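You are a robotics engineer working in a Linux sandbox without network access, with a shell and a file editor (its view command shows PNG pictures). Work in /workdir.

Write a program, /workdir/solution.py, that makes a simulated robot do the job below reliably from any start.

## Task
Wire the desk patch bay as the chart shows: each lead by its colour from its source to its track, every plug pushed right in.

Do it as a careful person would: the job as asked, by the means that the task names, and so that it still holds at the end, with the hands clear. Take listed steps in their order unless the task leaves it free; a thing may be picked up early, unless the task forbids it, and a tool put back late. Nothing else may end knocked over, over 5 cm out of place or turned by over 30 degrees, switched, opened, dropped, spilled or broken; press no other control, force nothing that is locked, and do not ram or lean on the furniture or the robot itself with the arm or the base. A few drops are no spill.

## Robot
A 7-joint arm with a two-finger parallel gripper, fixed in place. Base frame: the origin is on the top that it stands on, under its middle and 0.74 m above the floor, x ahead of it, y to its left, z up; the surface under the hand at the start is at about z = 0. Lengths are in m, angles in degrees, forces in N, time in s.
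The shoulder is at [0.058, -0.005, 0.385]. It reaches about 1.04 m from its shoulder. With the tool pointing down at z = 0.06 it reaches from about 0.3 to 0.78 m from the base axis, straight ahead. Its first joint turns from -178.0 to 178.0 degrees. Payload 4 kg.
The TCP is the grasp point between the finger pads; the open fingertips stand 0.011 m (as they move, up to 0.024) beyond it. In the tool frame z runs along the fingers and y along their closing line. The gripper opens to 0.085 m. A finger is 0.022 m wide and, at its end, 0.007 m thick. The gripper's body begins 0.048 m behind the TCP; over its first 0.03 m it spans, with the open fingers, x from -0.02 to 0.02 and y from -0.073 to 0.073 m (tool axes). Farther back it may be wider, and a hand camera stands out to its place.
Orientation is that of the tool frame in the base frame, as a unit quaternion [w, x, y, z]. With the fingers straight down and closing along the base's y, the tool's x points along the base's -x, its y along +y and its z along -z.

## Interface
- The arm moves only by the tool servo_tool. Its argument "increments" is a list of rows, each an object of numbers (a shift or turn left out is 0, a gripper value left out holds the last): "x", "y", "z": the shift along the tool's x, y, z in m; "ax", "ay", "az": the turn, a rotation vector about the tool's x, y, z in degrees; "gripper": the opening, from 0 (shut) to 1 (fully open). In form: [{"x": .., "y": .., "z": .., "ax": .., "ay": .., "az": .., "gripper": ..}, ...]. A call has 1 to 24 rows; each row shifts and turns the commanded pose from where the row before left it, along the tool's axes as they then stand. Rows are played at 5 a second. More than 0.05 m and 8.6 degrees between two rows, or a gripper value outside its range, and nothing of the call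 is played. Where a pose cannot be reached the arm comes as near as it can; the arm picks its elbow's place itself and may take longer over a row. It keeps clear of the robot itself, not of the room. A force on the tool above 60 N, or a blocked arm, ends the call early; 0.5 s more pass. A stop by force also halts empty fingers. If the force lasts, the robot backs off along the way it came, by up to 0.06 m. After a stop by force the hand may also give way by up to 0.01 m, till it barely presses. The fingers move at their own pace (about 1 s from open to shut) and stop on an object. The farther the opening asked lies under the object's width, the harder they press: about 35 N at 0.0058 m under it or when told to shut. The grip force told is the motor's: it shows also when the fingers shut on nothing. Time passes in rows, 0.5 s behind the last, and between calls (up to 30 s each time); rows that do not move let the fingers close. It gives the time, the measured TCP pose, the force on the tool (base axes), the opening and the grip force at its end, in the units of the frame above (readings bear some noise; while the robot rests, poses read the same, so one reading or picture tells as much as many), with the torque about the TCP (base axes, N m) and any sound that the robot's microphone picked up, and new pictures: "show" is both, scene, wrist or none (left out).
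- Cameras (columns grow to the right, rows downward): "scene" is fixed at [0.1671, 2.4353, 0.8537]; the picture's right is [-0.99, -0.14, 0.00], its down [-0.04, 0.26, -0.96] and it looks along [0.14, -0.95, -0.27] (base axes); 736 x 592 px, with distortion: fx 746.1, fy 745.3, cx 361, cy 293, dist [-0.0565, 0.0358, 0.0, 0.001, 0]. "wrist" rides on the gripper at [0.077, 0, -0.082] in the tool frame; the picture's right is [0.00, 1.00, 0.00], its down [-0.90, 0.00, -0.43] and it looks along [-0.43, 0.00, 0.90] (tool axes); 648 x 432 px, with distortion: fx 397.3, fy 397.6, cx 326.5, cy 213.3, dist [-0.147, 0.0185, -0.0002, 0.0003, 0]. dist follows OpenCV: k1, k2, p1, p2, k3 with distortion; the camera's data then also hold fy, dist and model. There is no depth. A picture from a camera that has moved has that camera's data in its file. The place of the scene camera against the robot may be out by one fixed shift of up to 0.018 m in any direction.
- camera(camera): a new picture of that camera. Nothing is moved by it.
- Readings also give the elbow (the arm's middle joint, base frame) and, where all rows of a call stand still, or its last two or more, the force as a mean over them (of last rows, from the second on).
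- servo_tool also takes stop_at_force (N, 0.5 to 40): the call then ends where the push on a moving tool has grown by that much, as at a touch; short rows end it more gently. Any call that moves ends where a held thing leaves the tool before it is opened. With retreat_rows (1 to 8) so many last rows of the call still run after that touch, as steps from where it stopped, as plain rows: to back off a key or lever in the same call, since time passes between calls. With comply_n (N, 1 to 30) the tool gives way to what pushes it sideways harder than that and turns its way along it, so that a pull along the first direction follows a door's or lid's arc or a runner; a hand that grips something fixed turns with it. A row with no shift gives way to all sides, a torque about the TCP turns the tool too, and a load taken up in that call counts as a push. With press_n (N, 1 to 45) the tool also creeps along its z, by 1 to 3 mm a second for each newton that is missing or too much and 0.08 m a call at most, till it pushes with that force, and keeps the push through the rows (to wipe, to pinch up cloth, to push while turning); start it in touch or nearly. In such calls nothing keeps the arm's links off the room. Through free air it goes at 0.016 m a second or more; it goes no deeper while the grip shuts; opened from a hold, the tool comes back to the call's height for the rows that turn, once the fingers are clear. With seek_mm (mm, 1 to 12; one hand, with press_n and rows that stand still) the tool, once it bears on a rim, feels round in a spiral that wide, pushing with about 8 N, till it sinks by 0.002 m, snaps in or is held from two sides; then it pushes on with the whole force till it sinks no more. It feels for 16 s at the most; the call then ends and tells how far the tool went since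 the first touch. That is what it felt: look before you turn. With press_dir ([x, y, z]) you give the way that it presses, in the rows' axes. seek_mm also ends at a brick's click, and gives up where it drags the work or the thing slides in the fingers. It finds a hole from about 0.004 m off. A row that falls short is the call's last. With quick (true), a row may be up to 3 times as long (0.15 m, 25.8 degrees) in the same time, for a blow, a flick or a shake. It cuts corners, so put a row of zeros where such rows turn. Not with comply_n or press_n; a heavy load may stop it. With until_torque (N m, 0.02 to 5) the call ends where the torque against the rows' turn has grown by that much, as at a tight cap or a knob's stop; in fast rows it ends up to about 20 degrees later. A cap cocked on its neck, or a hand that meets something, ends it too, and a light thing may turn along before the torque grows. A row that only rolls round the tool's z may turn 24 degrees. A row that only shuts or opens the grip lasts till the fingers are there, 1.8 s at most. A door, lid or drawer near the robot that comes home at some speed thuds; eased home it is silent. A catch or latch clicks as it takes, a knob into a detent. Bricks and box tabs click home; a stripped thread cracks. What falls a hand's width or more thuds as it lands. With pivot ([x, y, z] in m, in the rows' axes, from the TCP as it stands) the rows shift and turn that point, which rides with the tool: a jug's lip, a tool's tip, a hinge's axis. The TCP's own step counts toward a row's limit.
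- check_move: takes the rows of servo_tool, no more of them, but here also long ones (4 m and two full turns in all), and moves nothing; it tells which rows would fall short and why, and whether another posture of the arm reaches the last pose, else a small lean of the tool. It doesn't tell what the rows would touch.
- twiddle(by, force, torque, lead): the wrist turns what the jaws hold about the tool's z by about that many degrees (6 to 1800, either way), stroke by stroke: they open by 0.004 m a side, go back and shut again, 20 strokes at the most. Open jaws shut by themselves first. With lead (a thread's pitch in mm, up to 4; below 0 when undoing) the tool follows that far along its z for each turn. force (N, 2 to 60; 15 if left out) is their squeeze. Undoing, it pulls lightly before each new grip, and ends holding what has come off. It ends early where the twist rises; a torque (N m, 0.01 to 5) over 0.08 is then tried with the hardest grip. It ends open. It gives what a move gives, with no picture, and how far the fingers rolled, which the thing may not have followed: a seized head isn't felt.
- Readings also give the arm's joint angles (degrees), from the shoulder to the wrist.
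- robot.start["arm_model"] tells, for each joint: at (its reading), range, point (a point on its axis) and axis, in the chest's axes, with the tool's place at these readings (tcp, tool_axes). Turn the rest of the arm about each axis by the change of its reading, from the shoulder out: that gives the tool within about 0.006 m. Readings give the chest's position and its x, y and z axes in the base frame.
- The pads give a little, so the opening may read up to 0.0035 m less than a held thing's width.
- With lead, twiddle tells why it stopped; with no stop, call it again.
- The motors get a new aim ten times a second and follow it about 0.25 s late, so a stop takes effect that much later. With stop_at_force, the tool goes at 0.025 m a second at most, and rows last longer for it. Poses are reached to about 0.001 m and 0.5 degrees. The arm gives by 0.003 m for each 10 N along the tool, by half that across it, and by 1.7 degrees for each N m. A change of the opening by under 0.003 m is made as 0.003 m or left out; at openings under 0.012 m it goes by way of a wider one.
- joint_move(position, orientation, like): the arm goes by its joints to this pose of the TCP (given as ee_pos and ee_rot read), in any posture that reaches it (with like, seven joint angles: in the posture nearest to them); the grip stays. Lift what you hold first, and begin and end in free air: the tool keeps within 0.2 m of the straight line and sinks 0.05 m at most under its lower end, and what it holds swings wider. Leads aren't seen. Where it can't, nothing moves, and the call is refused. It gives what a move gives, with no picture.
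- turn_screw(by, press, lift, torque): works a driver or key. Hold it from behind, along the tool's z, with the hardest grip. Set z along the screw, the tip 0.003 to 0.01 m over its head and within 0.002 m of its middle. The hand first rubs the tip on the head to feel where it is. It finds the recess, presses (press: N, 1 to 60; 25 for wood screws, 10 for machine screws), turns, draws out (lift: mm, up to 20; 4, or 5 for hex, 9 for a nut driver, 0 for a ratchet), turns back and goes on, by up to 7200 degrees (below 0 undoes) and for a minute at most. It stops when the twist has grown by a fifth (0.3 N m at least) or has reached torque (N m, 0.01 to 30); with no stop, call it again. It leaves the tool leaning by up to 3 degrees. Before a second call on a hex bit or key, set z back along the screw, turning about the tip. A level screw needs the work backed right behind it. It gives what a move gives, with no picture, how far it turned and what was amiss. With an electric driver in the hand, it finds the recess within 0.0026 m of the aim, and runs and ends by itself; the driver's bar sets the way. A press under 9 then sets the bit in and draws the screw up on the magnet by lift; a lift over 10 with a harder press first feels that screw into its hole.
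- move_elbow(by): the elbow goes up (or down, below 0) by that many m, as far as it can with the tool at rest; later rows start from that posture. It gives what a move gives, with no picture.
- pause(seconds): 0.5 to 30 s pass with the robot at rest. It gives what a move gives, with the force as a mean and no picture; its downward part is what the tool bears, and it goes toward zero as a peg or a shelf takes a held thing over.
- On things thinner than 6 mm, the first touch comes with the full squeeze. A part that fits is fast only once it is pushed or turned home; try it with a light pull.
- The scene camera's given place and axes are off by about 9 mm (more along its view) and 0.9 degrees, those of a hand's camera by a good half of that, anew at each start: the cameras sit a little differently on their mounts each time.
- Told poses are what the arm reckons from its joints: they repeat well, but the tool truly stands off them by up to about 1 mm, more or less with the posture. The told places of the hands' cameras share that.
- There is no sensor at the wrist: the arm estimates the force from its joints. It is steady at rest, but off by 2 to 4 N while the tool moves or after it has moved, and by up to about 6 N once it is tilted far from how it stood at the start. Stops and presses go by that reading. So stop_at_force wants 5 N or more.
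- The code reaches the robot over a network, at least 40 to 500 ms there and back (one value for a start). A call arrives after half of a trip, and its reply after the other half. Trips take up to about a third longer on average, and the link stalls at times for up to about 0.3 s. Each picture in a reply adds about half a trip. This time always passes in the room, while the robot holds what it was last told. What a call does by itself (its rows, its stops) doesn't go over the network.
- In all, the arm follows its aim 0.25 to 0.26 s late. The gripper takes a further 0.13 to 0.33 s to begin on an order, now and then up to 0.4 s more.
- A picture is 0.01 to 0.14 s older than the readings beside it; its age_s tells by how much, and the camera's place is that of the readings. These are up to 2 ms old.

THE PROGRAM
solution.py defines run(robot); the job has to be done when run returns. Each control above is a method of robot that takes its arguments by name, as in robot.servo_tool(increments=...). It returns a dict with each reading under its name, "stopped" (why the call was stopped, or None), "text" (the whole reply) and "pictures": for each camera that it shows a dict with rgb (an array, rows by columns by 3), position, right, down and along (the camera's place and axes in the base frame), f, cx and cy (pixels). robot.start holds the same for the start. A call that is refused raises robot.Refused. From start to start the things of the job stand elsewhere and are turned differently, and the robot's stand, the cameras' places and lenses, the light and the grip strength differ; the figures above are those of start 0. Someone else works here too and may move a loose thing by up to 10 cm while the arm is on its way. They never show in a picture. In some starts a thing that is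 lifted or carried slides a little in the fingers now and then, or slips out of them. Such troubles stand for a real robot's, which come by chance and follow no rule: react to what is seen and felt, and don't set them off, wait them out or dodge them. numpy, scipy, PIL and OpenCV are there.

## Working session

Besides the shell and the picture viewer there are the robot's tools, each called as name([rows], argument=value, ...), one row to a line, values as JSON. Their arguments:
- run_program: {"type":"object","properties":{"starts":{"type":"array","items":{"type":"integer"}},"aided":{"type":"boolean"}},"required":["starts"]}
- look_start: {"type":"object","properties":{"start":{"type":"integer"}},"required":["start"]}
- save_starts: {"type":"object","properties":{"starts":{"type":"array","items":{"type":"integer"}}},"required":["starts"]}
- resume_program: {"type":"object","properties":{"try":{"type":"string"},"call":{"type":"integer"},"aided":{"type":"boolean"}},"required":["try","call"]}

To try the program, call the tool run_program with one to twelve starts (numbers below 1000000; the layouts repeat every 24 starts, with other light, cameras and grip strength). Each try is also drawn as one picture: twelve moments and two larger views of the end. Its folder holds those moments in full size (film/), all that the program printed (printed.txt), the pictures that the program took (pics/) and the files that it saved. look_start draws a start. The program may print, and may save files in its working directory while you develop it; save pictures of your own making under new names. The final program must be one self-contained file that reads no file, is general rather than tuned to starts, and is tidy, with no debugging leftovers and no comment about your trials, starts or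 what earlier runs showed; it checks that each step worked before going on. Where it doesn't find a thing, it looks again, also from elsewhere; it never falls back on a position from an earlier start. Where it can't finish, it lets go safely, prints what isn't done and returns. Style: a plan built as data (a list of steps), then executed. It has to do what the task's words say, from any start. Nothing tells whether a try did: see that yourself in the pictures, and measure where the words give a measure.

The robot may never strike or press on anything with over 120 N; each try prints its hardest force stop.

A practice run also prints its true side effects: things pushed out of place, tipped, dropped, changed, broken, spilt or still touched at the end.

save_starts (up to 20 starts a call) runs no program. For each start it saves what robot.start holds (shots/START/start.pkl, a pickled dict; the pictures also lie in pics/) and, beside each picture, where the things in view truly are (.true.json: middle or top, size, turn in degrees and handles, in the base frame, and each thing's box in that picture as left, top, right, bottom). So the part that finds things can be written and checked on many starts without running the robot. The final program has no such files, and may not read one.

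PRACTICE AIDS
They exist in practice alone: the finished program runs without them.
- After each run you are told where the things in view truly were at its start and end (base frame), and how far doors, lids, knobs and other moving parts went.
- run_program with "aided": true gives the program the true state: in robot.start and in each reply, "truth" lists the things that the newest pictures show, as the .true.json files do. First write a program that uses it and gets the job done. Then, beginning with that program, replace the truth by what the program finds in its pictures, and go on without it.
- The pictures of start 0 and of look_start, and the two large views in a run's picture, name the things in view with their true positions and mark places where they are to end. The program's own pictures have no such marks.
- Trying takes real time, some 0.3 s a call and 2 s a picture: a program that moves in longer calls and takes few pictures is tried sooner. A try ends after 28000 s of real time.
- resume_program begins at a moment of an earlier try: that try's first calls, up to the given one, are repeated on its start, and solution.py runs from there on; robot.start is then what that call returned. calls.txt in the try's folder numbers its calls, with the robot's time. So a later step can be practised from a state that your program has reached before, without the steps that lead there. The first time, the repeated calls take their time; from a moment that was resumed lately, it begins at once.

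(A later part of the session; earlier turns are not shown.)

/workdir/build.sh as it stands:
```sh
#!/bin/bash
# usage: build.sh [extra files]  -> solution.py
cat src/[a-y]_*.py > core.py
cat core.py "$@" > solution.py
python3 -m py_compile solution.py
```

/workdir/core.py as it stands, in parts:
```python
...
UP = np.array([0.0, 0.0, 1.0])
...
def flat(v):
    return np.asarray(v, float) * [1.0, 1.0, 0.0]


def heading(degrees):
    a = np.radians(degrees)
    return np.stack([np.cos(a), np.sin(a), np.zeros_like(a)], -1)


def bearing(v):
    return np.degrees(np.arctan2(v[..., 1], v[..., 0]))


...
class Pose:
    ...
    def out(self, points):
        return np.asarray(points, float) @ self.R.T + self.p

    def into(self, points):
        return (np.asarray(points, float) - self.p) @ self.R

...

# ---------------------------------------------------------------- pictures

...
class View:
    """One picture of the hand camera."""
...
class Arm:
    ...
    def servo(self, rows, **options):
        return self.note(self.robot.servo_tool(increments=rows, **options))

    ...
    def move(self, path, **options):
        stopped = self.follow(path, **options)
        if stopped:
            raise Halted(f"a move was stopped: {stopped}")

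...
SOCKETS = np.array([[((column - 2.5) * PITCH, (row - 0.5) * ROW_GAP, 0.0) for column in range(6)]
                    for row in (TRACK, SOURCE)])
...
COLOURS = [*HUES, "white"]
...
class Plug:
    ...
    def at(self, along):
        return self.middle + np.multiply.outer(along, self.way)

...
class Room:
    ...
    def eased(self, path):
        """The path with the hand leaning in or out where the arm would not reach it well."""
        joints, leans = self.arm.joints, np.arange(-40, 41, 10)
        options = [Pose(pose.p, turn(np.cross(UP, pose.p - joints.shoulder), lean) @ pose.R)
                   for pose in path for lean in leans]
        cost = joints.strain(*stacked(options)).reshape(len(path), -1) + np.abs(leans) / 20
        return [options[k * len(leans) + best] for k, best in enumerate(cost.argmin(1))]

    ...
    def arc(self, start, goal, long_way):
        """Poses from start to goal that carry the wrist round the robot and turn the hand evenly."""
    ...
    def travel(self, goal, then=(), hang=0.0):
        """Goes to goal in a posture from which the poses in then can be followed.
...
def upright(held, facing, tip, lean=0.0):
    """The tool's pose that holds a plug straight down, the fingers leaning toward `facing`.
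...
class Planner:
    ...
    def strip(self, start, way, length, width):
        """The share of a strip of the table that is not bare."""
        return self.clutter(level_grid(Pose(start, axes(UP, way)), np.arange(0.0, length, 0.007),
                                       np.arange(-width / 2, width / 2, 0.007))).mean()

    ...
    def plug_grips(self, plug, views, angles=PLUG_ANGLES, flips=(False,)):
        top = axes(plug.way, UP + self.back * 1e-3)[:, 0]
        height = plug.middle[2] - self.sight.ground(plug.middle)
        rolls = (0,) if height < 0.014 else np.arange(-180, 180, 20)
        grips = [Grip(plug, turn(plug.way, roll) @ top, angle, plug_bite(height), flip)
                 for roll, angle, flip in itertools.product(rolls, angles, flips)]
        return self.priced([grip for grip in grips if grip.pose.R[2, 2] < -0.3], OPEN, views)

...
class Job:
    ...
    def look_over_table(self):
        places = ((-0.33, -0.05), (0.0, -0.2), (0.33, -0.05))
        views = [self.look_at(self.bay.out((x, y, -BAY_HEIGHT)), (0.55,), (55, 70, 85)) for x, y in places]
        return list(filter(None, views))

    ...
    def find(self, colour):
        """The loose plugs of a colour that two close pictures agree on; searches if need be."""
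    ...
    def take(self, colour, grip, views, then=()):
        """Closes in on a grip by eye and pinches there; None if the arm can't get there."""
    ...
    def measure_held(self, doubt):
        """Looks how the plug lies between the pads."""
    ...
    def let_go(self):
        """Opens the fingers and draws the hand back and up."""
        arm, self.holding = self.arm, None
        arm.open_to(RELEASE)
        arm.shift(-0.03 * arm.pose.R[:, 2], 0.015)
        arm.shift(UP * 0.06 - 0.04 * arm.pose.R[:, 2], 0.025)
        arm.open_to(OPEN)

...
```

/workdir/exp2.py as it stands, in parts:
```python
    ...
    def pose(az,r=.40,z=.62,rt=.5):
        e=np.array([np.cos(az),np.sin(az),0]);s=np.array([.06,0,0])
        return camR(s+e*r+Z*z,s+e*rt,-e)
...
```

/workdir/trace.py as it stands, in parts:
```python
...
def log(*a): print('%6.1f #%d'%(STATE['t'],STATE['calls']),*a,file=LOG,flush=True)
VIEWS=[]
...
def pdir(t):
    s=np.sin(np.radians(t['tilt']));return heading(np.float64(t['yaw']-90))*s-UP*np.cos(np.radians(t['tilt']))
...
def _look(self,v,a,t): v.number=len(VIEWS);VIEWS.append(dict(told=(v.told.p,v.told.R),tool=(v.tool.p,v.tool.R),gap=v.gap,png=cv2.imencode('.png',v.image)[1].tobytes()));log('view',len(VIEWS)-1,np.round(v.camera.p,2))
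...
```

```bash
cd /workdir && cat trace.py e3.py dev.py ed.py t16.py; ls runs | tail -30
```

```text
# ---- development tracing
import pickle,time,traceback,functools
LOG=open('log.txt','w')
np.set_printoptions(precision=4,suppress=True,linewidth=170)
STATE={'t':0,'calls':0,'truth':[]}
def log(*a): print('%6.1f #%d'%(STATE['t'],STATE['calls']),*a,file=LOG,flush=True)
VIEWS=[]
def short(x):
    if isinstance(x,Plug): return 'Plug(%s %s %.2f)'%(np.round(x.middle,4),np.round(x.way,2),x.score)
    if isinstance(x,Grip): return 'Grip(%s a%d%s c%.1f %s)'%('cable' if x.radius<.004 else '',x.angle,'f'*x.flip,x.cost,short(x.plug))
    if isinstance(x,Pose): return 'Pose(%s z%s)'%(np.round(x.p,3),np.round(x.R[:,2],2))
    if isinstance(x,View): return 'V%d'%x.number
    if isinstance(x,(list,tuple)): return '['+', '.join(short(y) for y in x[:3])+(' ..%d'%len(x) if len(x)>3 else '')+']'
    if isinstance(x,np.ndarray): return str(np.round(x,3))
    if isinstance(x,float): return '%.4g'%x
    return str(x)[:80]
def hook(cls,name,after=None,before=True):
    f=getattr(cls,name)
    @functools.wraps(f)
    def g(self,*a,**k):
        if before: log('>',name,*map(short,a),k or '')
        t=time.process_time()
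        try: r=f(self,*a,**k)
        except Halted as e:
            if not hasattr(e,'told'):
                e.told=1;log('!',name,e);dump()
            raise
        if after: after(self,r,a,time.process_time()-t)
        return r
    setattr(cls,name,g)
def pdir(t):
    s=np.sin(np.radians(t['tilt']));return heading(np.float64(t['yaw']-90))*s-UP*np.cos(np.radians(t['tilt']))
def err(p,colour):
    T=[t for t in STATE['truth'] if t['name']==colour+' plug']
    if not T: return ''
    t=min(T,key=lambda t:np.linalg.norm(p.at(.012)-t['centre']))
    return 'err %s tilt %d/%d'%(np.round((p.at(.012)-t['centre'])*1000,1),between(p.way,-UP),t['tilt'])
def dump():
    j=STATE.get('job')
    if not j or not j.planner: return
    h=j.holding
    pickle.dump(dict(pose=(j.arm.pose.p,j.arm.pose.R),gap=j.arm.gap,angles=j.arm.angles,pegs=j.room.pegs,cords=j.room.cords,taken=j.planner.taken,fan=j.planner.fan,nviews=len(VIEWS),wiring=j.wiring,
        holding=h and (h[0],h[1].held.middle,h[1].held.way)),open('state%d.pkl'%STATE['calls'],'wb'))
_init=Job.__init__
def __init(s,r): _init(s,r);STATE['job']=s
Job.__init__=__init
class Spy:
    def __init__(s,r): s.r=r;s.Refused=r.Refused;s.start=r.start
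    def __getattr__(s,n):
        f=getattr(s.r,n)
        def g(**k):
            STATE['calls']+=1
            r=f(**k)
            STATE['t']=r.get('time_s',STATE['t']);STATE['reply']=r
            if r.get('truth'): STATE['truth']=r['truth']
            if r.get('stopped'): log('STOP',r['stopped'][:70],r['ee_pos'],r['wrist_force'])
            if r.get('sound'): log('SOUND',r['sound'])
            if n=='check_move' and 'every row is in reach' not in r['text']: log('check:',r['text'][:110].replace('\n',' '))
            if n=='joint_move': log('joint_move',r['joint angles'])
            return r
        return g
def _look(self,v,a,t): v.number=len(VIEWS);VIEWS.append(dict(told=(v.told.p,v.told.R),tool=(v.tool.p,v.tool.R),gap=v.gap,png=cv2.imencode('.png',v.image)[1].tobytes()));log('view',len(VIEWS)-1,np.round(v.camera.p,2))
hook(Arm,'look',_look,False)
for n in ('first_end','second_end','fetch','take','insert','find_the_bay','read_the_chart','survey_the_table','put_down','straighten'): hook(Job,n)
hook(Job,'measure_the_bay',lambda s,r,a,t:log('bay',s.bay.p,bearing(s.bay.R[:,0]),s.arm.lens.mount.p,s.wiring))
hook(Job,'press',lambda s,r,a,t:log('pressed',a,s.arm.pose.p,s.arm.force,s.arm.gap),False)
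hook(Job,'checked',lambda s,r,a,t:log('checked',short(r.plug),err(r.plug,a[0]) if r.radius>.004 else ''),False)
hook(Sight,'plugs',lambda s,r,a,t:log('plugs',a[1],[short(p)+err(p,a[1]) for p in r]),False)
HELD=[]
def _held(s,r,a,t):
    c=s.holding[0];w=r.moved(s.arm.pose);log('in hand',short(r),s.arm.gap,err(w,c))
    HELD.append((len(VIEWS)-1,c,r.middle,r.way,[t for t in STATE['truth'] if t['name']==c+' plug']))
hook(Job,'measure_held',_held,False)
hook(Job,'find',lambda s,r,a,t:log('found',a[0],[(s.bay.into(p.middle).round(3).tolist(),round(float(wrap(bearing(p.way)-bearing(-s.bay.R[:,1]))))) for p in r[0]]),False)
_sp=stands_proud
def stands_proud(v,m):
    r=_sp(v,m);T=[t for t in STATE['truth'] if t['name'].endswith('plug') and np.linalg.norm(flat(t['centre']-m))<.01]
    log('proud %.1f'%(r*1000),[t['centre'][2] for t in T]);return r
hook(Planner,'to_second',lambda s,r,a,t:log('to second',[(round(float(x[0]),1),x[1].angle,round(wrap(bearing(x[2])-bearing(s.bay.R[:,0])))) for x in r],'%.1fs'%t),False)
hook(Room,'travel',lambda s,r,a,t:r or log('travel failed',short(a[0])),False)
hook(Planner,'rests',lambda s,r,a,t:log('rests',[(round(float(c),1),round(wrap(bearing(p.way)-bearing(-s.back)))) for c,p in r],'%.1fs'%t),False)
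hook(Planner,'lanes',lambda s,r,a,t:log('lanes',len(r),short(r[:1]),'%.1fs'%t),False)
hook(Planner,'any_grips',lambda s,r,a,t:log('any grips',len(a[1]),short(r),'%.1fs'%t),False)
hook(Sight,'cable',lambda s,r,a,t:CORDS.append((a[1],r,[v.number for v in a[0]])),False)
CORDS=[]
hook(Planner,'spread_fan',lambda s,r,a,t:log('fan',list(map(float,s.fan.values())),'%.1fs'%t),False)
hook(Job,'survey_the_cables',lambda s,r,a,t:dump(),False)
_run=run
def run(robot):
    try: _run(Spy(robot))
    except Exception: log(traceback.format_exc()[-300:])
    finally:
        pickle.dump((CORDS,HELD),open('cords.pkl','wb'))
        pickle.dump(VIEWS,open('views.pkl','wb'))

def _run(robot):
    job=Job(robot);arm=job.arm;room=job.room
    for step in (job.find_the_bay, job.read_the_chart, job.measure_the_bay): step()
    bay=job.bay;pl=job.planner
    m=np.sign(bay.into(arm.joints.shoulder)[0])
    H=lambda d:(heading(np.float64(d))*[m,1,1])@bay.R.T
    P=lambda x,y:bay.R@np.array([x*m,y,0])
    views=job.look_over_table()
    colour='yellow' if m>0 else 'red'
    job.last_seen[colour]=np.mean([p.middle for p in job.sight.plugs(views,colour,job.is_loose)],0)
    plugs,views=job.find(colour)
    a,b=plugs
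    if np.cross(-a.way,b.middle-a.middle)[2]*m>0: a,b=b,a
    grips=[g for g in pl.plug_grips(a,views,(35,40,45))]
    track=(0,2 if m>0 else 3);mouth=bay.out(SOCKETS[track])
    for g in grips:
        if job.take(colour,g,views,[g.lifted]): break
    arm.move([job.holding[1].lifted])
    held=job.measure_held(2.0)
    def where(tag):
        r=arm.servo([{}]*3,show='scene')
        T=[t for t in r['truth'] if t['name']==colour+' plug']
        me=arm.pose.out(held.at(.012));T=[t for t in T if np.linalg.norm(t['centre']-me)>.015]
        if not T: return log('R',tag,'unseen')
        t=T[0];c=(np.array(t['centre'])-flat(mouth))@bay.R*[m,1,1];w=pdir(t)@bay.R*[m,1,1]
        log('R',tag,np.round(c*1000).astype(int).tolist(),int(bearing(w)%360),t['tilt'])
    first=True
    for th,(x,y),drag,f1 in itertools.product((320,350,380),((-.06,-.22),(0,-.24),(-.04,-.17)),(0,.05),(175,215)):
        p0=flat(mouth)+P(x,y)-H(th)*.12
        back=unit(flat(mouth)-p0-H(th)*.12)
        p1=p0+back*drag
        path=room.eased([upright(held,H(th),p0+UP*.31,45),upright(held,H(th),p0+UP*.25,45),upright(held,H(th),p1+UP*.12,45),
            upright(held,H((th+f1)/2),(p1+flat(mouth))/2+UP*.105,35)])+[upright(held,H(f1),mouth+UP*.045),upright(held,H(f1),mouth+UP*.003)]
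        if first:
            if not room.travel(path[0],path[1:],0.25): log('no way');return
            first=False
        else:
            arm.move(last[-2:0:-1]+path[:1],step=.03)
        arm.servo([{}]*12)
        if f1==175 and drag==0 and x==0: where('hang %d'%th)
        arm.move(path[1:],step=.015,angle=6);last=path
        where('%d (%g,%g) %g %d'%(th,x,y,drag,f1))
from core import *
import pickle,glob,os,time
from mont import mont
np.set_printoptions(precision=4,suppress=True,linewidth=170)
def lastrun(k=-1): return sorted(glob.glob('/workdir/runs/*/'))[k]
def startof(d): return int(d.rstrip('/').split('start')[-1].split('_')[0])
def load(d,err=None):
    s=pickle.load(open(f'/workdir/shots/{startof(d)%24}/start.pkl','rb'))
    class R: start=s
    arm=Arm(R);V=[]
    for x in pickle.load(open(d+'views.pkl','rb')):
        v=View.__new__(View);v.lens=arm.lens;v.told=Pose(*x['told']);v.tool=Pose(*x['tool']);v.gap=x['gap'];v.image=x['rgb'] if 'rgb' in x else cv2.imdecode(np.frombuffer(x['png'],np.uint8),1);v.grey=v.rgb.mean(2);v.layers={};V.append(v)
    return arm,V
def tri(vs,px):
    A=np.zeros((3,3));b=np.zeros(3)
    for v,p in zip(vs,px):
        r=unit(v.rays(np.array(p,float)));M=np.eye(3)-np.outer(r,r);A+=M;b+=M@v.camera.p
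    return np.linalg.solve(A,b)
def bgr(v): return v.rgb[...,::-1].astype(np.uint8).copy()
def world(d,first=3):
    """rebuilds calibration, sight, planner from a run's views"""
    arm,V=load(d)
    import re
    L=open(d+'log.txt').read()
    idx=lambda name:int(re.search(r'view (\d+)',L[L.index('> '+name):]).group(1))
    a,b=idx('measure_the_bay'),idx('survey_the_table')
    fr=[f for f in map(find_bay,V[:a]) if f][0]
    fr=facing_front(calibrate(arm.lens,V[:a],fr)[0],V[:a])
    ch=find_chart(V[a-1],fr)
    if not ch or not read_chart(V[a-1],ch[1],table_grey(V[:a],fr)): fr=Pose(fr.p,turn(UP,180)@fr.R);ch=find_chart(V[a-1],fr);print('flipped',d)
    grey=table_grey(V[:a],fr)
    fr,n=calibrate(arm.lens,V[a:b],fr)
    room=Room(arm);room.solids.update(chart_solids(ch[0]),**bay_solids(fr))
    sight=Sight(fr,room,grey);room.front=-fr.R[:,1]
    return arm,V,room,sight,Planner(room,sight)
def lastof(s,pre=''): return sorted(glob.glob(f'/workdir/runs/{pre}*_start{s}/'))[-1]
def state(d,n):
    arm,V,room,sight,pl=world(d)
    S=pickle.load(open(d+'state%d.pkl'%n,'rb'))
    arm.pose=Pose(*S['pose']);arm.gap=S['gap'];arm.angles=S['angles'];room.pegs.update(S['pegs']);pl.fan=S.get('fan');room.cords=S['cords'];pl.taken=S['taken']
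    return arm,V[:S['nviews']],room,sight,pl,S
def sub(f,a,b,n=1):
    f='/workdir/src/'+f;s=open(f).read();assert a in s,(f,a);open(f,'w').write(s.replace(a,b,n))
def span(f,a,b,new):
    f='/workdir/src/'+f;s=open(f).read();i=s.index(a);j=s.index(b,i) if b else len(s);open(f,'w').write(s[:i]+new+s[j:])
from dev import *
import sys
def surveys(d):
    C,H=pickle.load(open(d+'cords.pkl','rb'))
    return list(dict.fromkeys(tuple(vs) for c,p,vs in C if vs))
def topview(V,vs,bay,w=320,z=-0.02):
    c=bay.out((0,-0.08,0))
    g=level_grid(bay,np.linspace(-0.28,0.28,w),np.linspace(0.12,-0.32,int(w*44/56)),z)
    v=max((V[i] for i in vs),key=lambda v:v.lens.holds(v.pixels(g)).mean()-between(v.camera.p-c,UP)/100)
    return sample(v.image,v.pixels(g))[...,::-1].copy()
if __name__=='__main__':
  ims=[]
  for s in map(int,sys.argv[2:]):
    d=lastof(s,sys.argv[1]);arm,V,room,sight,pl=world(d)
    S=surveys(d)[:6];S=S[:2]+S[-2:] if len(S)>3 else (S*4)[:4]
    for vs in S:
        im=topview(V,vs,pl.bay);cv2.putText(im,'%d v%d'%(s,vs[0]),(5,15),0,.5,(255,255,255),1);ims.append(im)
    del V
  cv2.imwrite('v/a.png',mont(ims,4))
019_start5
019_start6
019_start7
019_start8
019_start9
020_start0
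020_start1
021_start0
021_start1
022_start0
022_start1
022_start10
022_start2
022_start4
022_start5
022_start7
022_start8
023_start0
023_start1
023_start10
023_start2
023_start4
023_start5
023_start7
023_start8
024_start0
024_start1
024_start4
025_start1
025_start8
```

View /workdir/start0/pics/000_scene.png

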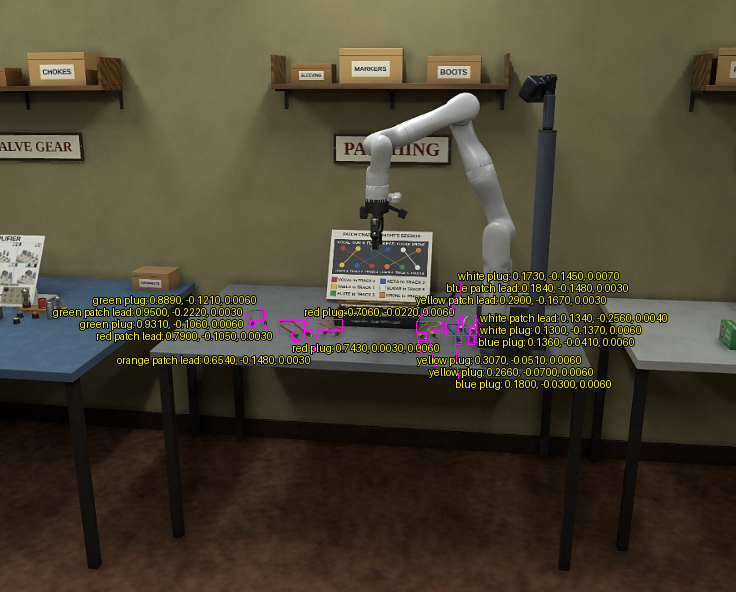

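```bash
cd /workdir && ls runs/023_start1 runs/023_start1/film | head -60; ls runs/025_start1; ./ev.sh 0 2 4 5 7 10 | cut -c1-260 | head -90
```

```text
runs/023_start1:
calls.txt
cords.pkl
film
film.png
log.txt
pics
printed.txt
solution.py
state1047.pkl
state217.pkl
state286.pkl
state341.pkl
state409.pkl
state519.pkl
state583.pkl
state595.pkl
state666.pkl
state682.pkl
state697.pkl
state776.pkl
state844.pkl
state894.pkl
state964.pkl
state99.pkl
views.pkl

runs/023_start1/film:
00_0s.png
01_51s.png
02_118s.png
03_186s.png
04_293s.png
05_455s.png
06_628s.png
07_819s.png
08_1012s.png
09_1252s.png
10_1549s.png
11_1811s.png
calls.txt
cords.pkl
film
film.png
log.txt
pics
printed.txt
solution.py
views.pkl
== runs/024_start0/log.txt
File "solution.py", line 1919, in run
File "solution.py", line 1942, in _run
TypeError: 'NoneType' object is not subscriptable
== runs/023_start2/log.txt
#39 fir yellow: fetch p11.2 p0.4
#155 fir white: fetch p-0.8
#249 fir green: p9.8 p0.0
#317 fir orange: p-0.2
#372 fir red: p17.2 p5.0 p5.0 p5.2 [#448 the plug did not go home]
#452 fir blue: fetch STOP#493(TOP the arm was blocked (hand on someth) [#505 there is no way to a free place for the blue lead]
#536 fir blue: STOP#568(the held thing left the tool; the comma) [#568 a move was stopped: stopped in row 11: the held thing left the tool; t]
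#573 fir blue: [#610 no loose blue plug was found]
#614 sec orange: [#627 the fingers came down on something]
#631 sec orange: straighten [#643 the second orange plug can't be reached]
#657 sec white: p-0.6
#760 sec green: [#787 the green lead is not where it was]
#852 sec red: straighten [#924 the red lead is not where it was]
== runs/024_start4/log.txt
File "solution.py", line 1919, in run
File "solution.py", line 1942, in _run
TypeError: 'NoneType' object is not subscriptable
== runs/023_start5/log.txt
#41 fir orange: fetch p10.6 p-0.2
#144 fir yellow: [#209 there is no way to track 1]
#264 fir yellow: fetch [#384 there is no way to track 1] STOP#396(the arm was blocked (arm near the robot) [#396 a move was stopped: stopped in row 1: the arm was blocked (arm near th]
#402 fir yellow: [#430 the yellow lead is not where it was]
#434 fir blue: p10.6 p0.0
#504 fir red: fetch p4.8 p5.0 p5.0 p5.4 [#636 the plug did not go home]
#640 fir green: fetch seek p0.6 STOP#731(the arm was blocked (forearm on somethi)
#747 fir white: p0.4
#810 sec red: [#834 the fingers came down on something] STOP#836(the held thing left the tool; the comma)
#838 sec red: [#851 the fingers came down on something]
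#855 sec red: straighten [#861 the second red plug can't be reached]
#865 sec green: straighten [#899 the fingers came down on something]
#903 sec green: p10.4 p0.0
#1001 sec white: [#1012 the white lead is not where it was]
#1016 sec white: straighten [#1058 the white lead is not where it was]
#1097 sec orange: straighten STOP#1110(the force on the tool passed its limit ) [#1110 a move was stopped: stopped in row 1: the force on the tool passed its]
#1131 sec orange: straighten [#1145 the fingers shut to 31.4 mm] STOP#1147(the held thing left the tool; the comma)
== runs/023_start7/log.txt
#45 fir red: p11.0 p0.2
#118 fir orange: fetch p0.4
#229 fir yellow: seek p5.0 p-0.2
#332 fir blue: seek p10.0 p0.0
#418 fir green: fetch p0.2
#547 fir white: [#585 there is no way to track 6]
#610 fir white: fetch [#721 there is no way to track 6]
#733 fir white: seek p21.4 p0.4
#802 sec red: straighten straighten [#872 the second red plug can't be gripped]
#1065 sec yellow: seek seek STOP#1112(the arm was blocked (hand on something ) seek STOP#1121(the arm was blocked (hand on something ) [#1122 the yellow plug did not find its socket] seek STOP#1126(the arm was blocked (hand on something )
#1128 sec yellow: straighten [#1136 the second yellow plug can't be reached]
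#1150 sec green: straighten [#1177 the fingers came down on something]
#1181 sec green: straighten [#1203 the fingers shut to 3.9 mm]
#1249 sec blue: straighten [#1322 the fingers shut to 0.0 mm]
#1326 sec blue: p4.4 p0.4
#1426 sec orange: straighten p0.0
== runs/023_start10/log.txt
#39 fir yellow: seek p-0.4
#99 fir white: fetch [#123 the white lead is not where it was]
#127 fir white: fetch p2.2 p0.0
#232 fir green: p1.0 p-0.4
#312 fir orange: p-0.2
#366 fir red: p-0.2
#421 fir blue: fetch p10.0 p-0.2
#560 sec orange: straighten seek p18.8 p10.8 p0.0
#674 sec white: straighten seek p0.2
#762 sec blue: seek p13.2 p5.8 p5.0 p2.4 [#851 the plug did not go home]
#855 sec green: seek p3.4 p0.2
#920 sec yellow: straighten [#926 the second yellow plug can't be reached]
#950 sec red: p3.4 p-0.4
```

```bash
cd /workdir && grep ' R ' runs/025_start1/log.txt | cut -c1-80 | head -60
```

```text
 111.8 #64 R 320 (-0.06,-0.22) 0 175 [-154, -19, 23] 24 53
 132.2 #70 R 320 (-0.06,-0.22) 0 215 [-20, -63, 23] 50 54
 152.5 #75 R 320 (-0.06,-0.22) 0.05 175 [-234, 32, 8] 160 81
 173.0 #81 R 320 (-0.06,-0.22) 0.05 215 [-170, 80, 12] 130 74
 183.9 #85 R hang 320 [3, -258, 64] 268 4
 195.6 #88 R 320 (0,-0.24) 0 175 [-88, -72, 23] 8 53
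 216.1 #94 R 320 (0,-0.24) 0 215 [-204, -119, 7] 199 83
 236.4 #99 R 320 (0,-0.24) 0.05 175 [-226, 33, 9] 159 81
 256.9 #105 R 320 (0,-0.24) 0.05 215 [-190, 55, 12] 141 76
 277.9 #111 R 320 (-0.04,-0.17) 0 175 [-207, 89, 8] 140 82
 298.3 #117 R 320 (-0.04,-0.17) 0 215 [-219, -23, 9] 170 80
 318.5 #122 R 320 (-0.04,-0.17) 0.05 175 [-248, -36, 7] 183 83
 339.5 #128 R 320 (-0.04,-0.17) 0.05 215 [-215, -76, 8] 185 83
 361.5 #134 R 350 (-0.06,-0.22) 0 175 [-236, 41, 7] 159 83
 383.8 #140 R 350 (-0.06,-0.22) 0 215 [-219, -28, 8] 171 82
 406.6 #146 R 350 (-0.06,-0.22) 0.05 175 [-235, 43, 7] 159 83
 429.1 #152 R 350 (-0.06,-0.22) 0.05 215 [-217, -29, 8] 171 82
 440.6 #156 R hang 350 [-40, -244, 56] 300 13
 453.2 #159 R 350 (0,-0.24) 0 175 [-235, 45, 7] 158 83
 475.6 #165 R 350 (0,-0.24) 0 215 [-215, -25, 10] 174 77
 498.0 #171 R 350 (0,-0.24) 0.05 175 [-236, -37, 7] 179 89
 520.8 #177 R 350 (0,-0.24) 0.05 215 [-205, -105, 7] 197 85
 543.6 #183 R 350 (-0.04,-0.17) 0 175 [-234, -25, 8] 178 85
 565.8 #189 R 350 (-0.04,-0.17) 0 215 [-209, -77, 7] 185 87
 589.2 #196 R 350 (-0.04,-0.17) 0.05 175 [-233, -23, 8] 179 83
 611.5 #202 R 350 (-0.04,-0.17) 0.05 215 [-213, -81, 7] 187 86
 635.7 #209 R 380 (-0.06,-0.22) 0 175 [-239, 32, 8] 156 82
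 659.3 #215 R 380 (-0.06,-0.22) 0 215 [-211, -80, 7] 186 86
 684.6 #222 R 380 (-0.06,-0.22) 0.05 175 [-232, -23, 8] 180 82
 708.4 #228 R 380 (-0.06,-0.22) 0.05 215 [-196, -126, 8] 206 84
 720.7 #232 R hang 380 [-38, -259, 49] 328 11
 735.0 #236 R 380 (0,-0.24) 0 175 [-236, -30, 7] 177 88
 758.7 #242 R 380 (0,-0.24) 0 215 [-201, -113, 7] 200 85
 783.7 #249 R 380 (0,-0.24) 0.05 175 [-251, 8, 7] 168 83
 807.4 #255 R 380 (0,-0.24) 0.05 215 [-211, -109, 7] 196 86
 832.2 #262 R 380 (-0.04,-0.17) 0 175 [-232, -69, 7] 192 90
 855.6 #268 R 380 (-0.04,-0.17) 0 215 [-199, -117, 8] 203 84
 880.6 #275 R 380 (-0.04,-0.17) 0.05 175 [-236, -32, 7] 177 89
 904.8 #281 R 380 (-0.04,-0.17) 0.05 215 [-195, -124, 8] 206 84
```

```bash
cd /workdir && cat > e4.py <<'E'

def _run(robot):
    job=Job(robot);arm=job.arm;room=job.room
    for step in (job.find_the_bay, job.read_the_chart, job.measure_the_bay): step()
    bay=job.bay;pl=job.planner
    m=np.sign(bay.into(arm.joints.shoulder)[0])
    H=lambda d:(heading(np.float64(d))*[m,1,1])@bay.R.T
    views=job.look_over_table()
    S=1 if int(robot.start['pictures']['wrist']['rgb'].sum())%2 else -1
    S=SFORCE or S
    opts=[]
    for colour in COLOURS:
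        plugs=job.sight.plugs(views,colour,job.is_loose)
        if len(plugs)==2:
            a,b=plugs
            if np.cross(-a.way,b.middle-a.middle)[2]*m*S<0: a,b=b,a
            g=pl.plug_grips(a,views,(35,40,45))
            if g: opts.append((g[0].cost+3*(colour=='white'),colour,np.mean([p.middle for p in plugs],0)))
    _,colour,place=min(opts,key=lambda o:o[0])
    job.last_seen[colour]=place
    for _ in range(3):
        try:
            plugs,views=job.find(colour)
            a,b=plugs
            if np.cross(-a.way,b.middle-a.middle)[2]*m*S<0: a,b=b,a
            for g in pl.plug_grips(a,views,(35,40,45)):
                if job.take(colour,g,views,[g.lifted]): break
            break
        except (Halted,ValueError): job.let_go()
    arm.move([job.holding[1].lifted])
    held=job.measure_held(2.0)
    log('R hand',S,'mirror',m,colour,bay.into(arm.joints.shoulder))
    def where(tag):
        r=arm.servo([{}]*3,show='both')
        _look(arm,View(arm.lens,r['pictures']['wrist'],arm.pose,arm.gap),0,0)
        T=[t for t in r['truth'] if t['name']==colour+' plug']
        me=arm.pose.out(held.at(.012));T=[t for t in T if np.linalg.norm(t['centre']-me)>.015]
        if not T: return log('R',tag,'unseen')
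        t=T[0];c=(np.array(t['centre'])-flat(mouth))@bay.R*[m,1,1];w=pdir(t)@bay.R*[m,1,1]
        log('R',tag,'r%d D%d z%d h%d t%d'%(np.linalg.norm(c[:2])*1000,bearing(c)%360,c[2]*1000,bearing(w)%360,t['tilt']),'v%d'%(len(VIEWS)-1))
    last=None;f1=255
    for (row,col),Y,d,lean in itertools.product(((0,2),(1,3)),(0,50,100,150) if S<0 else (-60,0,75,150),(-10,25),(45,70)):
        mouth=bay.out(SOCKETS[row,col if m>0 else 5-col]);th=f1+Y
        p0=flat(mouth)+H(f1+d)*.24-H(th)*(.11+(lean-45)*.0012)
        dz=(lean-45)*.0008
        path=room.eased([upright(held,H(th),p0+UP*(.32+dz),lean),upright(held,H(th),p0+UP*.25,lean),upright(held,H(th),p0+UP*(.12+dz/2),lean),
            upright(held,H((th+f1)/2),(p0+flat(mouth))/2+UP*.105,lean*.75)])+[upright(held,H(f1),mouth+UP*.045),upright(held,H(f1),mouth+UP*.012)]
        if last is None:
            if not room.travel(path[0],path[1:],0.25): log('R no way');continue
        else:
            arm.move(last[-2:-4:-1]+[last[0]]+room.arc(last[0],path[0],False)[:-1]+path[:1],step=.03)
        arm.servo([{}]*12)
        arm.move(path[1:],step=.015,angle=6);last=path
        where('%s Y%d d%d l%d'%('TS'[row],Y,d,lean))
SFORCE=0
E
./build.sh trace.py e4.py
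```

```text
(no output)
```

run_program(starts=[0,1,2,5,7,8], aided=true)

```text
start 0: the program ran to its end; ended at 67 s after 41 calls; force stops 0; side effects: none; picture: runs/026_start0/film.png
truly, at the start (base frame, m): red patch lead middle [0.79, -0.105, 0.003]; red plug middle [0.743, 0.003, 0.006], turned -146.0 degrees; red plug middle [0.706, -0.022, 0.006], turned -146.0 degrees; yellow patch lead middle [0.29, -0.167, 0.003]; yellow plug middle [0.307, -0.051, 0.006], turned -154.0 degrees; yellow plug middle [0.266, -0.07, 0.006], turned -154.0 degrees; green patch lead middle [0.95, -0.222, 0.003]; green plug middle [0.931, -0.106, 0.006], turned -160.0 degrees; green plug middle [0.889, -0.121, 0.006], turned -160.0 degrees; blue patch lead middle [0.184, -0.148, 0.003]; blue plug middle [0.18, -0.03, 0.006], turned -167.0 degrees; blue plug middle [0.136, -0.041, 0.006], turned -167.0 degrees; white patch lead middle [0.134, -0.256, 0.004]; white plug middle [0.173, -0.145, 0.007], turned 171.0 degrees; white plug middle [0.13, -0.137, 0.006], turned 171.0 degrees; orange patch lead middle [0.654, -0.148, 0.003]
truly, at the end (base frame, m): red patch lead middle [0.79, -0.105, 0.003]; red plug middle [0.743, 0.003, 0.006], turned -146.0 degrees; red plug middle [0.706, -0.022, 0.006], turned -146.0 degrees; yellow patch lead middle [0.29, -0.167, 0.003]; yellow plug middle [0.307, -0.051, 0.006], turned -154.0 degrees; yellow plug middle [0.266, -0.07, 0.006], turned -154.0 degrees; green patch lead middle [0.95, -0.222, 0.003]; green plug middle [0.931, -0.106, 0.006], turned -160.0 degrees; green plug middle [0.889, -0.121, 0.006], turned -160.0 degrees; blue patch lead middle [0.184, -0.148, 0.003]; blue plug middle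 [0.18, -0.03, 0.006], turned -167.0 degrees; blue plug middle [0.136, -0.041, 0.006], turned -167.0 degrees; white patch lead middle [0.134, -0.256, 0.004]; white plug middle [0.173, -0.145, 0.007], turned 171.0 degrees; white plug middle [0.13, -0.137, 0.006], turned 171.0 degrees; orange patch lead middle [0.654, -0.148, 0.003]

start 1: the program ran to its end; ended at 637 s after 252 calls; force stops 0; side effects: deskbay orange a is still touched; picture: runs/026_start1/film.png
truly, at the start (base frame, m): red patch lead middle [0.409, 0.105, 0.003]; red plug middle [0.307, 0.046, 0.006], turned -49.0 degrees; red plug middle [0.336, 0.012, 0.006], turned -49.0 degrees; yellow patch lead middle [0.679, -0.316, 0.003]; yellow plug middle [0.565, -0.319, 0.006], turned -44.0 degrees; yellow plug middle [0.598, -0.35, 0.006], turned -44.0 degrees; green patch lead middle [0.368, 0.213, 0.003]; green plug middle [0.252, 0.19, 0.006], turned -67.0 degrees; green plug middle [0.269, 0.148, 0.006], turned -68.0 degrees; blue patch lead middle [0.818, -0.509, 0.003]; blue plug middle [0.701, -0.523, 0.006], turned -73.0 degrees; blue plug middle [0.714, -0.565, 0.006], turned -73.0 degrees; white patch lead middle [0.932, -0.267, 0.003]; white plug middle [0.824, -0.314, 0.006], turned -55.0 degrees; white plug middle [0.849, -0.351, 0.006], turned -55.0 degrees; orange patch lead middle [0.384, -0.049, 0.003]
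truly, at the end (base frame, m): red patch lead middle [0.409, 0.105, 0.003]; red plug middle [0.307, 0.046, 0.006], turned -49.0 degrees; red plug middle [0.336, 0.012, 0.006], turned -49.0 degrees; yellow patch lead middle [0.679, -0.317, 0.003]; yellow plug middle [0.566, -0.321, 0.007], turned -42.0 degrees; yellow plug middle [0.598, -0.351, 0.007], turned -44.0 degrees; green patch lead middle [0.368, 0.213, 0.003]; green plug middle [0.252, 0.19, 0.006], turned -67.0 degrees; green plug middle [0.269, 0.148, 0.006], turned -68.0 degrees; blue patch lead middle [0.818, -0.509, 0.003]; blue plug middle [0.701, -0.523, 0.006], turned -73.0 degrees; blue plug middle [0.714, -0.565, 0.006], turned -73.0 degrees; white patch lead middle [0.932, -0.267, 0.003]; white plug middle [0.824, -0.314, 0.006], turned -55.0 degrees; white plug middle [0.849, -0.351, 0.006], turned -55.0 degrees; orange patch lead middle [0.465, -0.056, 0.181]

start 2: the program ran to its end; ended at 720 s after 239 calls; force stops 0; side effects: deskbay green b is still touched; picture: runs/026_start2/film.png
truly, at the start (base frame, m): red patch lead middle [0.39, 0.154, 0.005]; red plug middle [0.272, 0.158, 0.006], turned -81.0 degrees; red plug middle [0.278, 0.119, 0.007], turned -81.0 degrees; yellow patch lead middle [0.688, -0.288, 0.003]; yellow plug middle [0.57, -0.287, 0.006], turned -80.0 degrees; yellow plug middle [0.578, -0.331, 0.006], turned -80.0 degrees; green patch lead middle [0.334, 0.239, 0.003]; green plug middle [0.216, 0.246, 0.006], turned -82.0 degrees; green plug middle [0.222, 0.202, 0.006], turned -82.0 degrees; blue patch lead middle [0.803, -0.395, 0.003]; blue plug middle [0.698, -0.45, 0.006], turned -52.0 degrees; blue plug middle [0.726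, -0.485, 0.006], turned -52.0 degrees; white patch lead middle [0.802, -0.229, 0.004]; white plug middle [0.71, -0.301, 0.008], turned -39.0 degrees; white plug middle [0.74, -0.331, 0.006], turned -42.0 degrees; orange patch lead middle [0.384, 0.116, 0.003]
truly, at the end (base frame, m): red patch lead middle [0.39, 0.154, 0.005]; red plug middle [0.272, 0.158, 0.007], turned -81.0 degrees; red plug middle [0.278, 0.119, 0.007], turned -81.0 degrees; yellow patch lead middle [0.688, -0.289, 0.003]; yellow plug middle [0.57, -0.287, 0.007], turned -80.0 degrees; yellow plug middle [0.579, -0.332, 0.007], turned -79.0 degrees; green patch lead middle [0.433, -0.104, 0.078]; green plug middle [0.384, -0.249, 0.007], turned -25.0 degrees; green plug middle [0.527, -0.033, 0.094], turned 150.0 degrees; blue patch lead middle [0.803, -0.395, 0.003]; blue plug middle [0.698, -0.45, 0.006], turned -52.0 degrees; blue plug middle [0.726, -0.485, 0.006], turned -52.0 degrees; white patch lead middle [0.802, -0.229, 0.004]; white plug middle [0.71, -0.301, 0.008], turned -39.0 degrees; white plug middle [0.74, -0.331, 0.007], turned -42.0 degrees; orange patch lead middle [0.384, 0.116, 0.003]

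start 5: the program ran to its end; ended at 584 s after 207 calls; force stops 0; side effects: none; picture: runs/026_start5/film.png
truly, at the start (base frame, m): red patch lead middle [0.822, 0.286, 0.005]; red plug middle [0.775, 0.397, 0.007], turned -147.0 degrees; red plug middle [0.726, 0.356, 0.006], turned -138.0 degrees; yellow patch lead middle [0.322, -0.034, 0.003]; yellow plug middle [0.314, 0.084, 0.006], turned -165.0 degrees; yellow plug middle [0.27, 0.072, 0.006], turned -165.0 degrees; green patch lead middle [0.788, 0.384, 0.003]; green plug middle [0.711, 0.474, 0.006], turned -128.0 degrees; green plug middle [0.683, 0.439, 0.006], turned -129.0 degrees; blue patch lead middle [0.325, -0.198, 0.003]; white patch lead middle [0.464, -0.183, 0.003]; white plug middle [0.365, -0.118, 0.006], turned -112.0 degrees; white plug middle [0.348, -0.16, 0.006], turned -112.0 degrees; orange patch lead middle [0.673, 0.267, 0.005]; orange plug middle [0.62, 0.318, 0.007], turned -170.0 degrees; orange plug middle [0.575, 0.317, 0.007], turned -167.0 degrees
truly, at the end (base frame, m): red patch lead middle [0.822, 0.286, 0.005]; red plug middle [0.775, 0.397, 0.007], turned -147.0 degrees; yellow patch lead middle [0.322, -0.034, 0.003]; yellow plug middle [0.314, 0.084, 0.006], turned -165.0 degrees; yellow plug middle [0.27, 0.072, 0.006], turned -165.0 degrees; green patch lead middle [0.788, 0.384, 0.003]; green plug middle [0.683, 0.439, 0.006], turned -129.0 degrees; blue patch lead middle [0.45, 0.264, 0.006]; blue plug middle [0.569, 0.257, 0.009], turned 109.0 degrees; blue plug middle [0.541, 0.355, 0.006], turned 121.0 degrees; white patch lead middle [0.464, -0.182, 0.003]; white plug middle [0.365, -0.118, 0.007], turned -111.0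 degrees; white plug middle [0.348, -0.16, 0.007], turned -111.0 degrees; orange patch lead middle [0.674, 0.267, 0.005]; orange plug middle [0.629, 0.322, 0.007], turned -177.0 degrees; orange plug middle [0.574, 0.313, 0.007], turned -161.0 degrees

start 7: the program ran to its end; ended at 511 s after 178 calls; force stops 0; side effects: none; picture: runs/026_start7/film.png
truly, at the start (base frame, m): red patch lead middle [0.625, 0.416, 0.003]; red plug middle [0.57, 0.52, 0.006], turned -141.0 degrees; red plug middle [0.535, 0.492, 0.006], turned -141.0 degrees; yellow patch lead middle [0.299, 0.085, 0.003]; yellow plug middle [0.22, 0.174, 0.006], turned -125.0 degrees; green patch lead middle [0.801, 0.389, 0.003]; green plug middle [0.754, 0.498, 0.006], turned -145.0 degrees; green plug middle [0.717, 0.472, 0.006], turned -145.0 degrees; white plug middle [0.277, -0.004, 0.007], turned -141.0 degrees; orange patch lead middle [0.645, 0.317, 0.003]; orange plug middle [0.581, 0.406, 0.006], turned -146.0 degrees; orange plug middle [0.544, 0.381, 0.006], turned -146.0 degrees
truly, at the end (base frame, m): red patch lead middle [0.625, 0.416, 0.003]; red plug middle [0.57, 0.52, 0.006], turned -141.0 degrees; red plug middle [0.535, 0.492, 0.007], turned -141.0 degrees; yellow patch lead middle [0.299, 0.085, 0.003]; yellow plug middle [0.22, 0.174, 0.006], turned -125.0 degrees; yellow plug middle [0.195, 0.137, 0.006], turned -125.0 degrees; green patch lead middle [0.801, 0.389, 0.003]; green plug middle [0.754, 0.498, 0.006], turned -145.0 degrees; green plug middle [0.717, 0.472, 0.006], turned -145.0 degrees; blue patch lead middle [0.361, 0.326, 0.017]; blue plug middle [0.464, 0.359, 0.007], turned -94.0 degrees; blue plug middle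 [0.428, 0.414, 0.007], turned -32.0 degrees; white patch lead middle [0.383, -0.068, 0.02]; white plug middle [0.279, -0.025, 0.007], turned 70.0 degrees; white plug middle [0.27, -0.039, 0.007], turned 166.0 degrees; orange patch lead middle [0.646, 0.32, 0.003]

start 8: the program ran to its end; ended at 611 s after 248 calls; force stops 0; side effects: deskbay orange b is still touched; picture: runs/026_start8/film.png
truly, at the start (base frame, m): red patch lead middle [0.713, 0.306, 0.003]; yellow patch lead middle [0.434, -0.222, 0.003]; yellow plug middle [0.362, -0.129, 0.007], turned -131.0 degrees; yellow plug middle [0.333, -0.162, 0.006], turned -132.0 degrees; green patch lead middle [0.905, 0.274, 0.003]; white patch lead middle [0.283, -0.065, 0.003]; orange patch lead middle [0.568, 0.224, 0.003]
truly, at the end (base frame, m): red patch lead middle [0.713, 0.306, 0.003]; red plug middle [0.635, 0.395, 0.006], turned -128.0 degrees; red plug middle [0.608, 0.36, 0.006], turned -128.0 degrees; yellow patch lead middle [0.434, -0.222, 0.003]; green patch lead middle [0.905, 0.274, 0.003]; white patch lead middle [0.283, -0.065, 0.003]; white plug middle [0.19, 0.009, 0.007], turned -117.0 degrees; orange patch lead middle [0.404, 0.019, 0.135]; orange plug middle [0.414, 0.1, 0.025], turned 19.0 degrees; orange plug middle [0.494, 0.007, 0.095], turned 31.0 degrees
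```

```bash
cd /workdir; cat > rr.py <<'E'
import glob,sys,re,collections
T=collections.OrderedDict();heads=[]
for f in sorted(glob.glob('runs/%s_*/log.txt'%sys.argv[1])):
    L=[l.split(' R ')[1].strip() for l in open(f) if ' R ' in l]
    if not L: continue
    heads.append(f.split('/')[1]+' '+L[0]);S=L[0].split()[1]
    for l in L[1:]:
        w=l.split()
        if len(w)>4: T.setdefault((S,*w[:4]),{})[len(heads)]=' '.join(w[4:9]).replace(' z7','').replace(' z6','').replace(' z8','').replace(' t83','')
print('\n'.join(heads))
for k in sorted(T,key=lambda k:k[0]): print(' '.join(k).ljust(20),' | '.join(T[k][i].ljust(24) for i in T[k]))
E
python3 rr.py 026; for s in 0 1 5 7 8; do tail -3 runs/026_start$s/log.txt | cut -c1-200; done
```

```text
026_start1 hand 1 mirror -1.0 orange [-0.478  -0.2657  0.3394]
026_start2 hand -1 mirror -1.0 green [-0.38   -0.2644  0.3393]
026_start5 hand -1 mirror 1.0 blue [ 0.4375 -0.2679  0.3396]
026_start7 hand -1 mirror 1.0 blue [ 0.4374 -0.1659  0.3393]
026_start8 hand 1 mirror 1.0 orange [ 0.3356 -0.2695  0.3395]
-1 T Y0 d-10 l45     r122 D212 z32 h140 t32   | r151 D225 z29 h166 t40   | r135 D213 z24 h167 t52  
-1 T Y0 d-10 l70     r177 D207 z22 h177 t55   | r165 D212 z21 h174 t57   | r180 D206 z17 h180 t65  
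-1 T Y0 d25 l45      r50 D245 z30 h102 t37    | r85 D220 z33 h134 t26    | r62 D231 z33 h119 t26   
-1 T Y0 d25 l70      r80 D218 z35 h120 t16    | r102 D215 z27 h149 t44   | r96 D216 z30 h145 t37   
-1 T Y50 d-10 l45    r213 D215 z19 h193 t62   | r204 D219 z12 h197 t75   | r206 D214 z12 h193 t74  
-1 T Y50 d-10 l70    r213 D216 z19 h194 t62   | r190 D217 z13 h192 t73   | r187 D215 z13 h190 t73  
-1 T Y50 d25 l45     r190 D230 z17 h204 t65   | r227 D240 z9 h223 t80    | r230 D237 z10 h221 t79  
-1 T Y50 d25 l70     r214 D229 z16 h209 t68   | r217 D235 z10 h217 t79   | r229 D234 z10 h218 t79  
-1 T Y100 d-10 l45   r171 D214 z18 h183 t63   | r217 D233 z10 h214 t78   | r229 D232 h215 t82      
-1 T Y100 d-10 l70   r199 D225 z13 h201 t73   | r222 D232 z10 h213 t78   | r219 D229 h212          
-1 T Y100 d25 l45    r210 D236 z12 h216 t74   | r235 D250 h236 t82       | r247 D248 h239          
-1 T Y100 d25 l70    r202 D229 z13 h206 t73   | r233 D247 h232           | r237 D240 h227          
-1 T Y150 d-10 l45   r227 D243 z9 h227 t79    | r236 D247 h233           | r243 D248 h237          
-1 T Y150 d-10 l70   r216 D236 z10 h217 t78   | r231 D245 h231 t81       | r243 D244 h232          
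-1 T Y150 d25 l45    r238 D246 z9 h234 t80    | r244 D258 h250           | r253 D257 h249          
-1 T Y150 d25 l70    r221 D242 z10 h225 t79   | r246 D256 h246           | r254 D258 h250          
-1 S Y0 d-10 l45     r170 D220 z14 h187 t71   | r190 D228 h198 t82       | r191 D214 h180 t82      
-1 S Y0 d-10 l70     r201 D213 z11 h191 t76   | r187 D228 h196 t82       | r213 D221 h198          
-1 S Y0 d25 l45      r124 D258 z26 h90 t48    | r130 D243 z32 h162 t30   | r205 D211 h177          
-1 S Y0 d25 l70      r120 D262 z25 h92 t50    | r178 D217 h182 t82       | r229 D231 h211          
-1 S Y50 d-10 l45    r228 D225 z10 h211 t78   | r226 D227 h208          
-1 S Y50 d-10 l70    r237 D218 z18 h205 t75   | r221 D217 z15 h204 t69  
-1 S Y50 d25 l45     r226 D238 z9 h221 t81    | r225 D236 h216          
-1 S Y50 d25 l70     r228 D233 z9 h217 t80    | r234 D238 h221          
-1 S Y100 d-10 l45   r222 D232 z9 h215 t81    | r242 D235 h218          
-1 S Y100 d-10 l70   r227 D231 h214 t82       | r250 D236 h221          
-1 S Y100 d25 l45    r246 D249 h240          
-1 S Y100 d25 l70    r243 D249 h240          
-1 S Y150 d-10 l45   r244 D246 h235          
-1 S Y150 d-10 l70   r242 D248 h237          
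-1 S Y150 d25 l45    r252 D259 h254          
-1 S Y150 d25 l70    r251 D258 h250          
1 T Y-60 d-10 l45    unseen                   | r52 D289 z33 h67 t26    
1 T Y-60 d-10 l70    unseen                   | r169 D304 z25 h52 t50   
1 T Y-60 d25 l45     unseen                   | r183 D309 z23 h34 t55   
1 T Y-60 d25 l70     unseen                   | r186 D314 z21 h15 t57   
1 T Y0 d-10 l45      unseen                   | r45 D265 z28 h56 t41    
1 T Y0 d-10 l70      unseen                   | r52 D300 z34 h42 t22    
1 T Y0 d25 l45       unseen                   | r137 D302 z29 h69 t41   
1 T Y0 d25 l70       unseen                   | r160 D327 z22 h10 t56   
1 T Y75 d-10 l45     unseen                   | r55 D264 z28 h59 t42    
1 T Y75 d-10 l70     unseen                   | r64 D233 z22 h42 t55    
1 T Y75 d25 l45      unseen                   | r164 D290 z21 h76 t58   
1 T Y75 d25 l70      unseen                   | r82 D245 z22 h46 t55    
1 T Y150 d-10 l45    unseen                   | r124 D247 z19 h49 t63   
1 T Y150 d-10 l70    unseen                   | r116 D246 z19 h46 t62   
1 T Y150 d25 l45     unseen                   | r100 D276 z26 h60 t47   
1 T Y150 d25 l70     unseen                   | r86 D265 z25 h54 t48    
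1 S Y-60 d-10 l45    unseen                   | r254 D254 z35 h356 t18  
1 S Y-60 d-10 l70    unseen                   | r213 D285 z15 h348 t70  
1 S Y-60 d25 l45     unseen                   | r244 D303 z20 h354 t59  
1 S Y-60 d25 l70     unseen                   | r253 D307 z14 h351 t72  
1 S Y0 d-10 l45      unseen                   | r255 D307 z19 h343 t61  
1 S Y0 d-10 l70      unseen                   | r255 D307 z19 h343 t61  
1 S Y0 d25 l45       r345 D302 z27 h309 t45   | r271 D305 z32 h354 t29  
1 S Y0 d25 l70       r340 D301 z25 h309 t49   | r266 D305 z32 h356 t30  
1 S Y75 d-10 l45     unseen                   | r273 D304 z30 h353 t38  
1 S Y75 d-10 l70     unseen                   | r272 D308 z12 h14 t74   
1 S Y75 d25 l45      unseen                   | r265 D309 z13 h4 t73    
1 S Y75 d25 l70      unseen                   | r266 D309 z14 h4 t71    
1 S Y150 d-10 l45    unseen                   | r121 D255 z24 h56 t51   
1 S Y150 d-10 l70    unseen                   | r124 D249 z22 h48 t56   
1 S Y150 d25 l45     unseen                   | r121 D268 z25 h59 t48   
1 S Y150 d25 l70     unseen                   | r120 D266 z25 h63 t48   
                   ~~~^^^^^^^^^^^^^^^^^^^^^^^^
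ValueError: min() iterable argument is empty

 619.5 #245 R S Y150 d25 l45 unseen
 636.9 #252 view 49 [0.39 0.15 0.27]
 636.9 #252 R S Y150 d25 l70 unseen
    raise Halted(f"a move was stopped: {stopped}")
<run_path>.Halted: a move was stopped: stopped in row 13: the held thing left the tool; the commanded pose is now the measured one

    raise Halted(f"a move was stopped: {stopped}")
<run_path>.Halted: a move was stopped: stopped in row 1: the held thing left the tool; the commanded pose is now the measured one

 589.8 #242 R S Y150 d25 l45 r121 D268 z25 h59 t48 v47
 611.1 #248 view 48 [ 0.57 -0.11  0.12]
 611.1 #248 R S Y150 d25 l70 r120 D266 z25 h63 t48 v48
```

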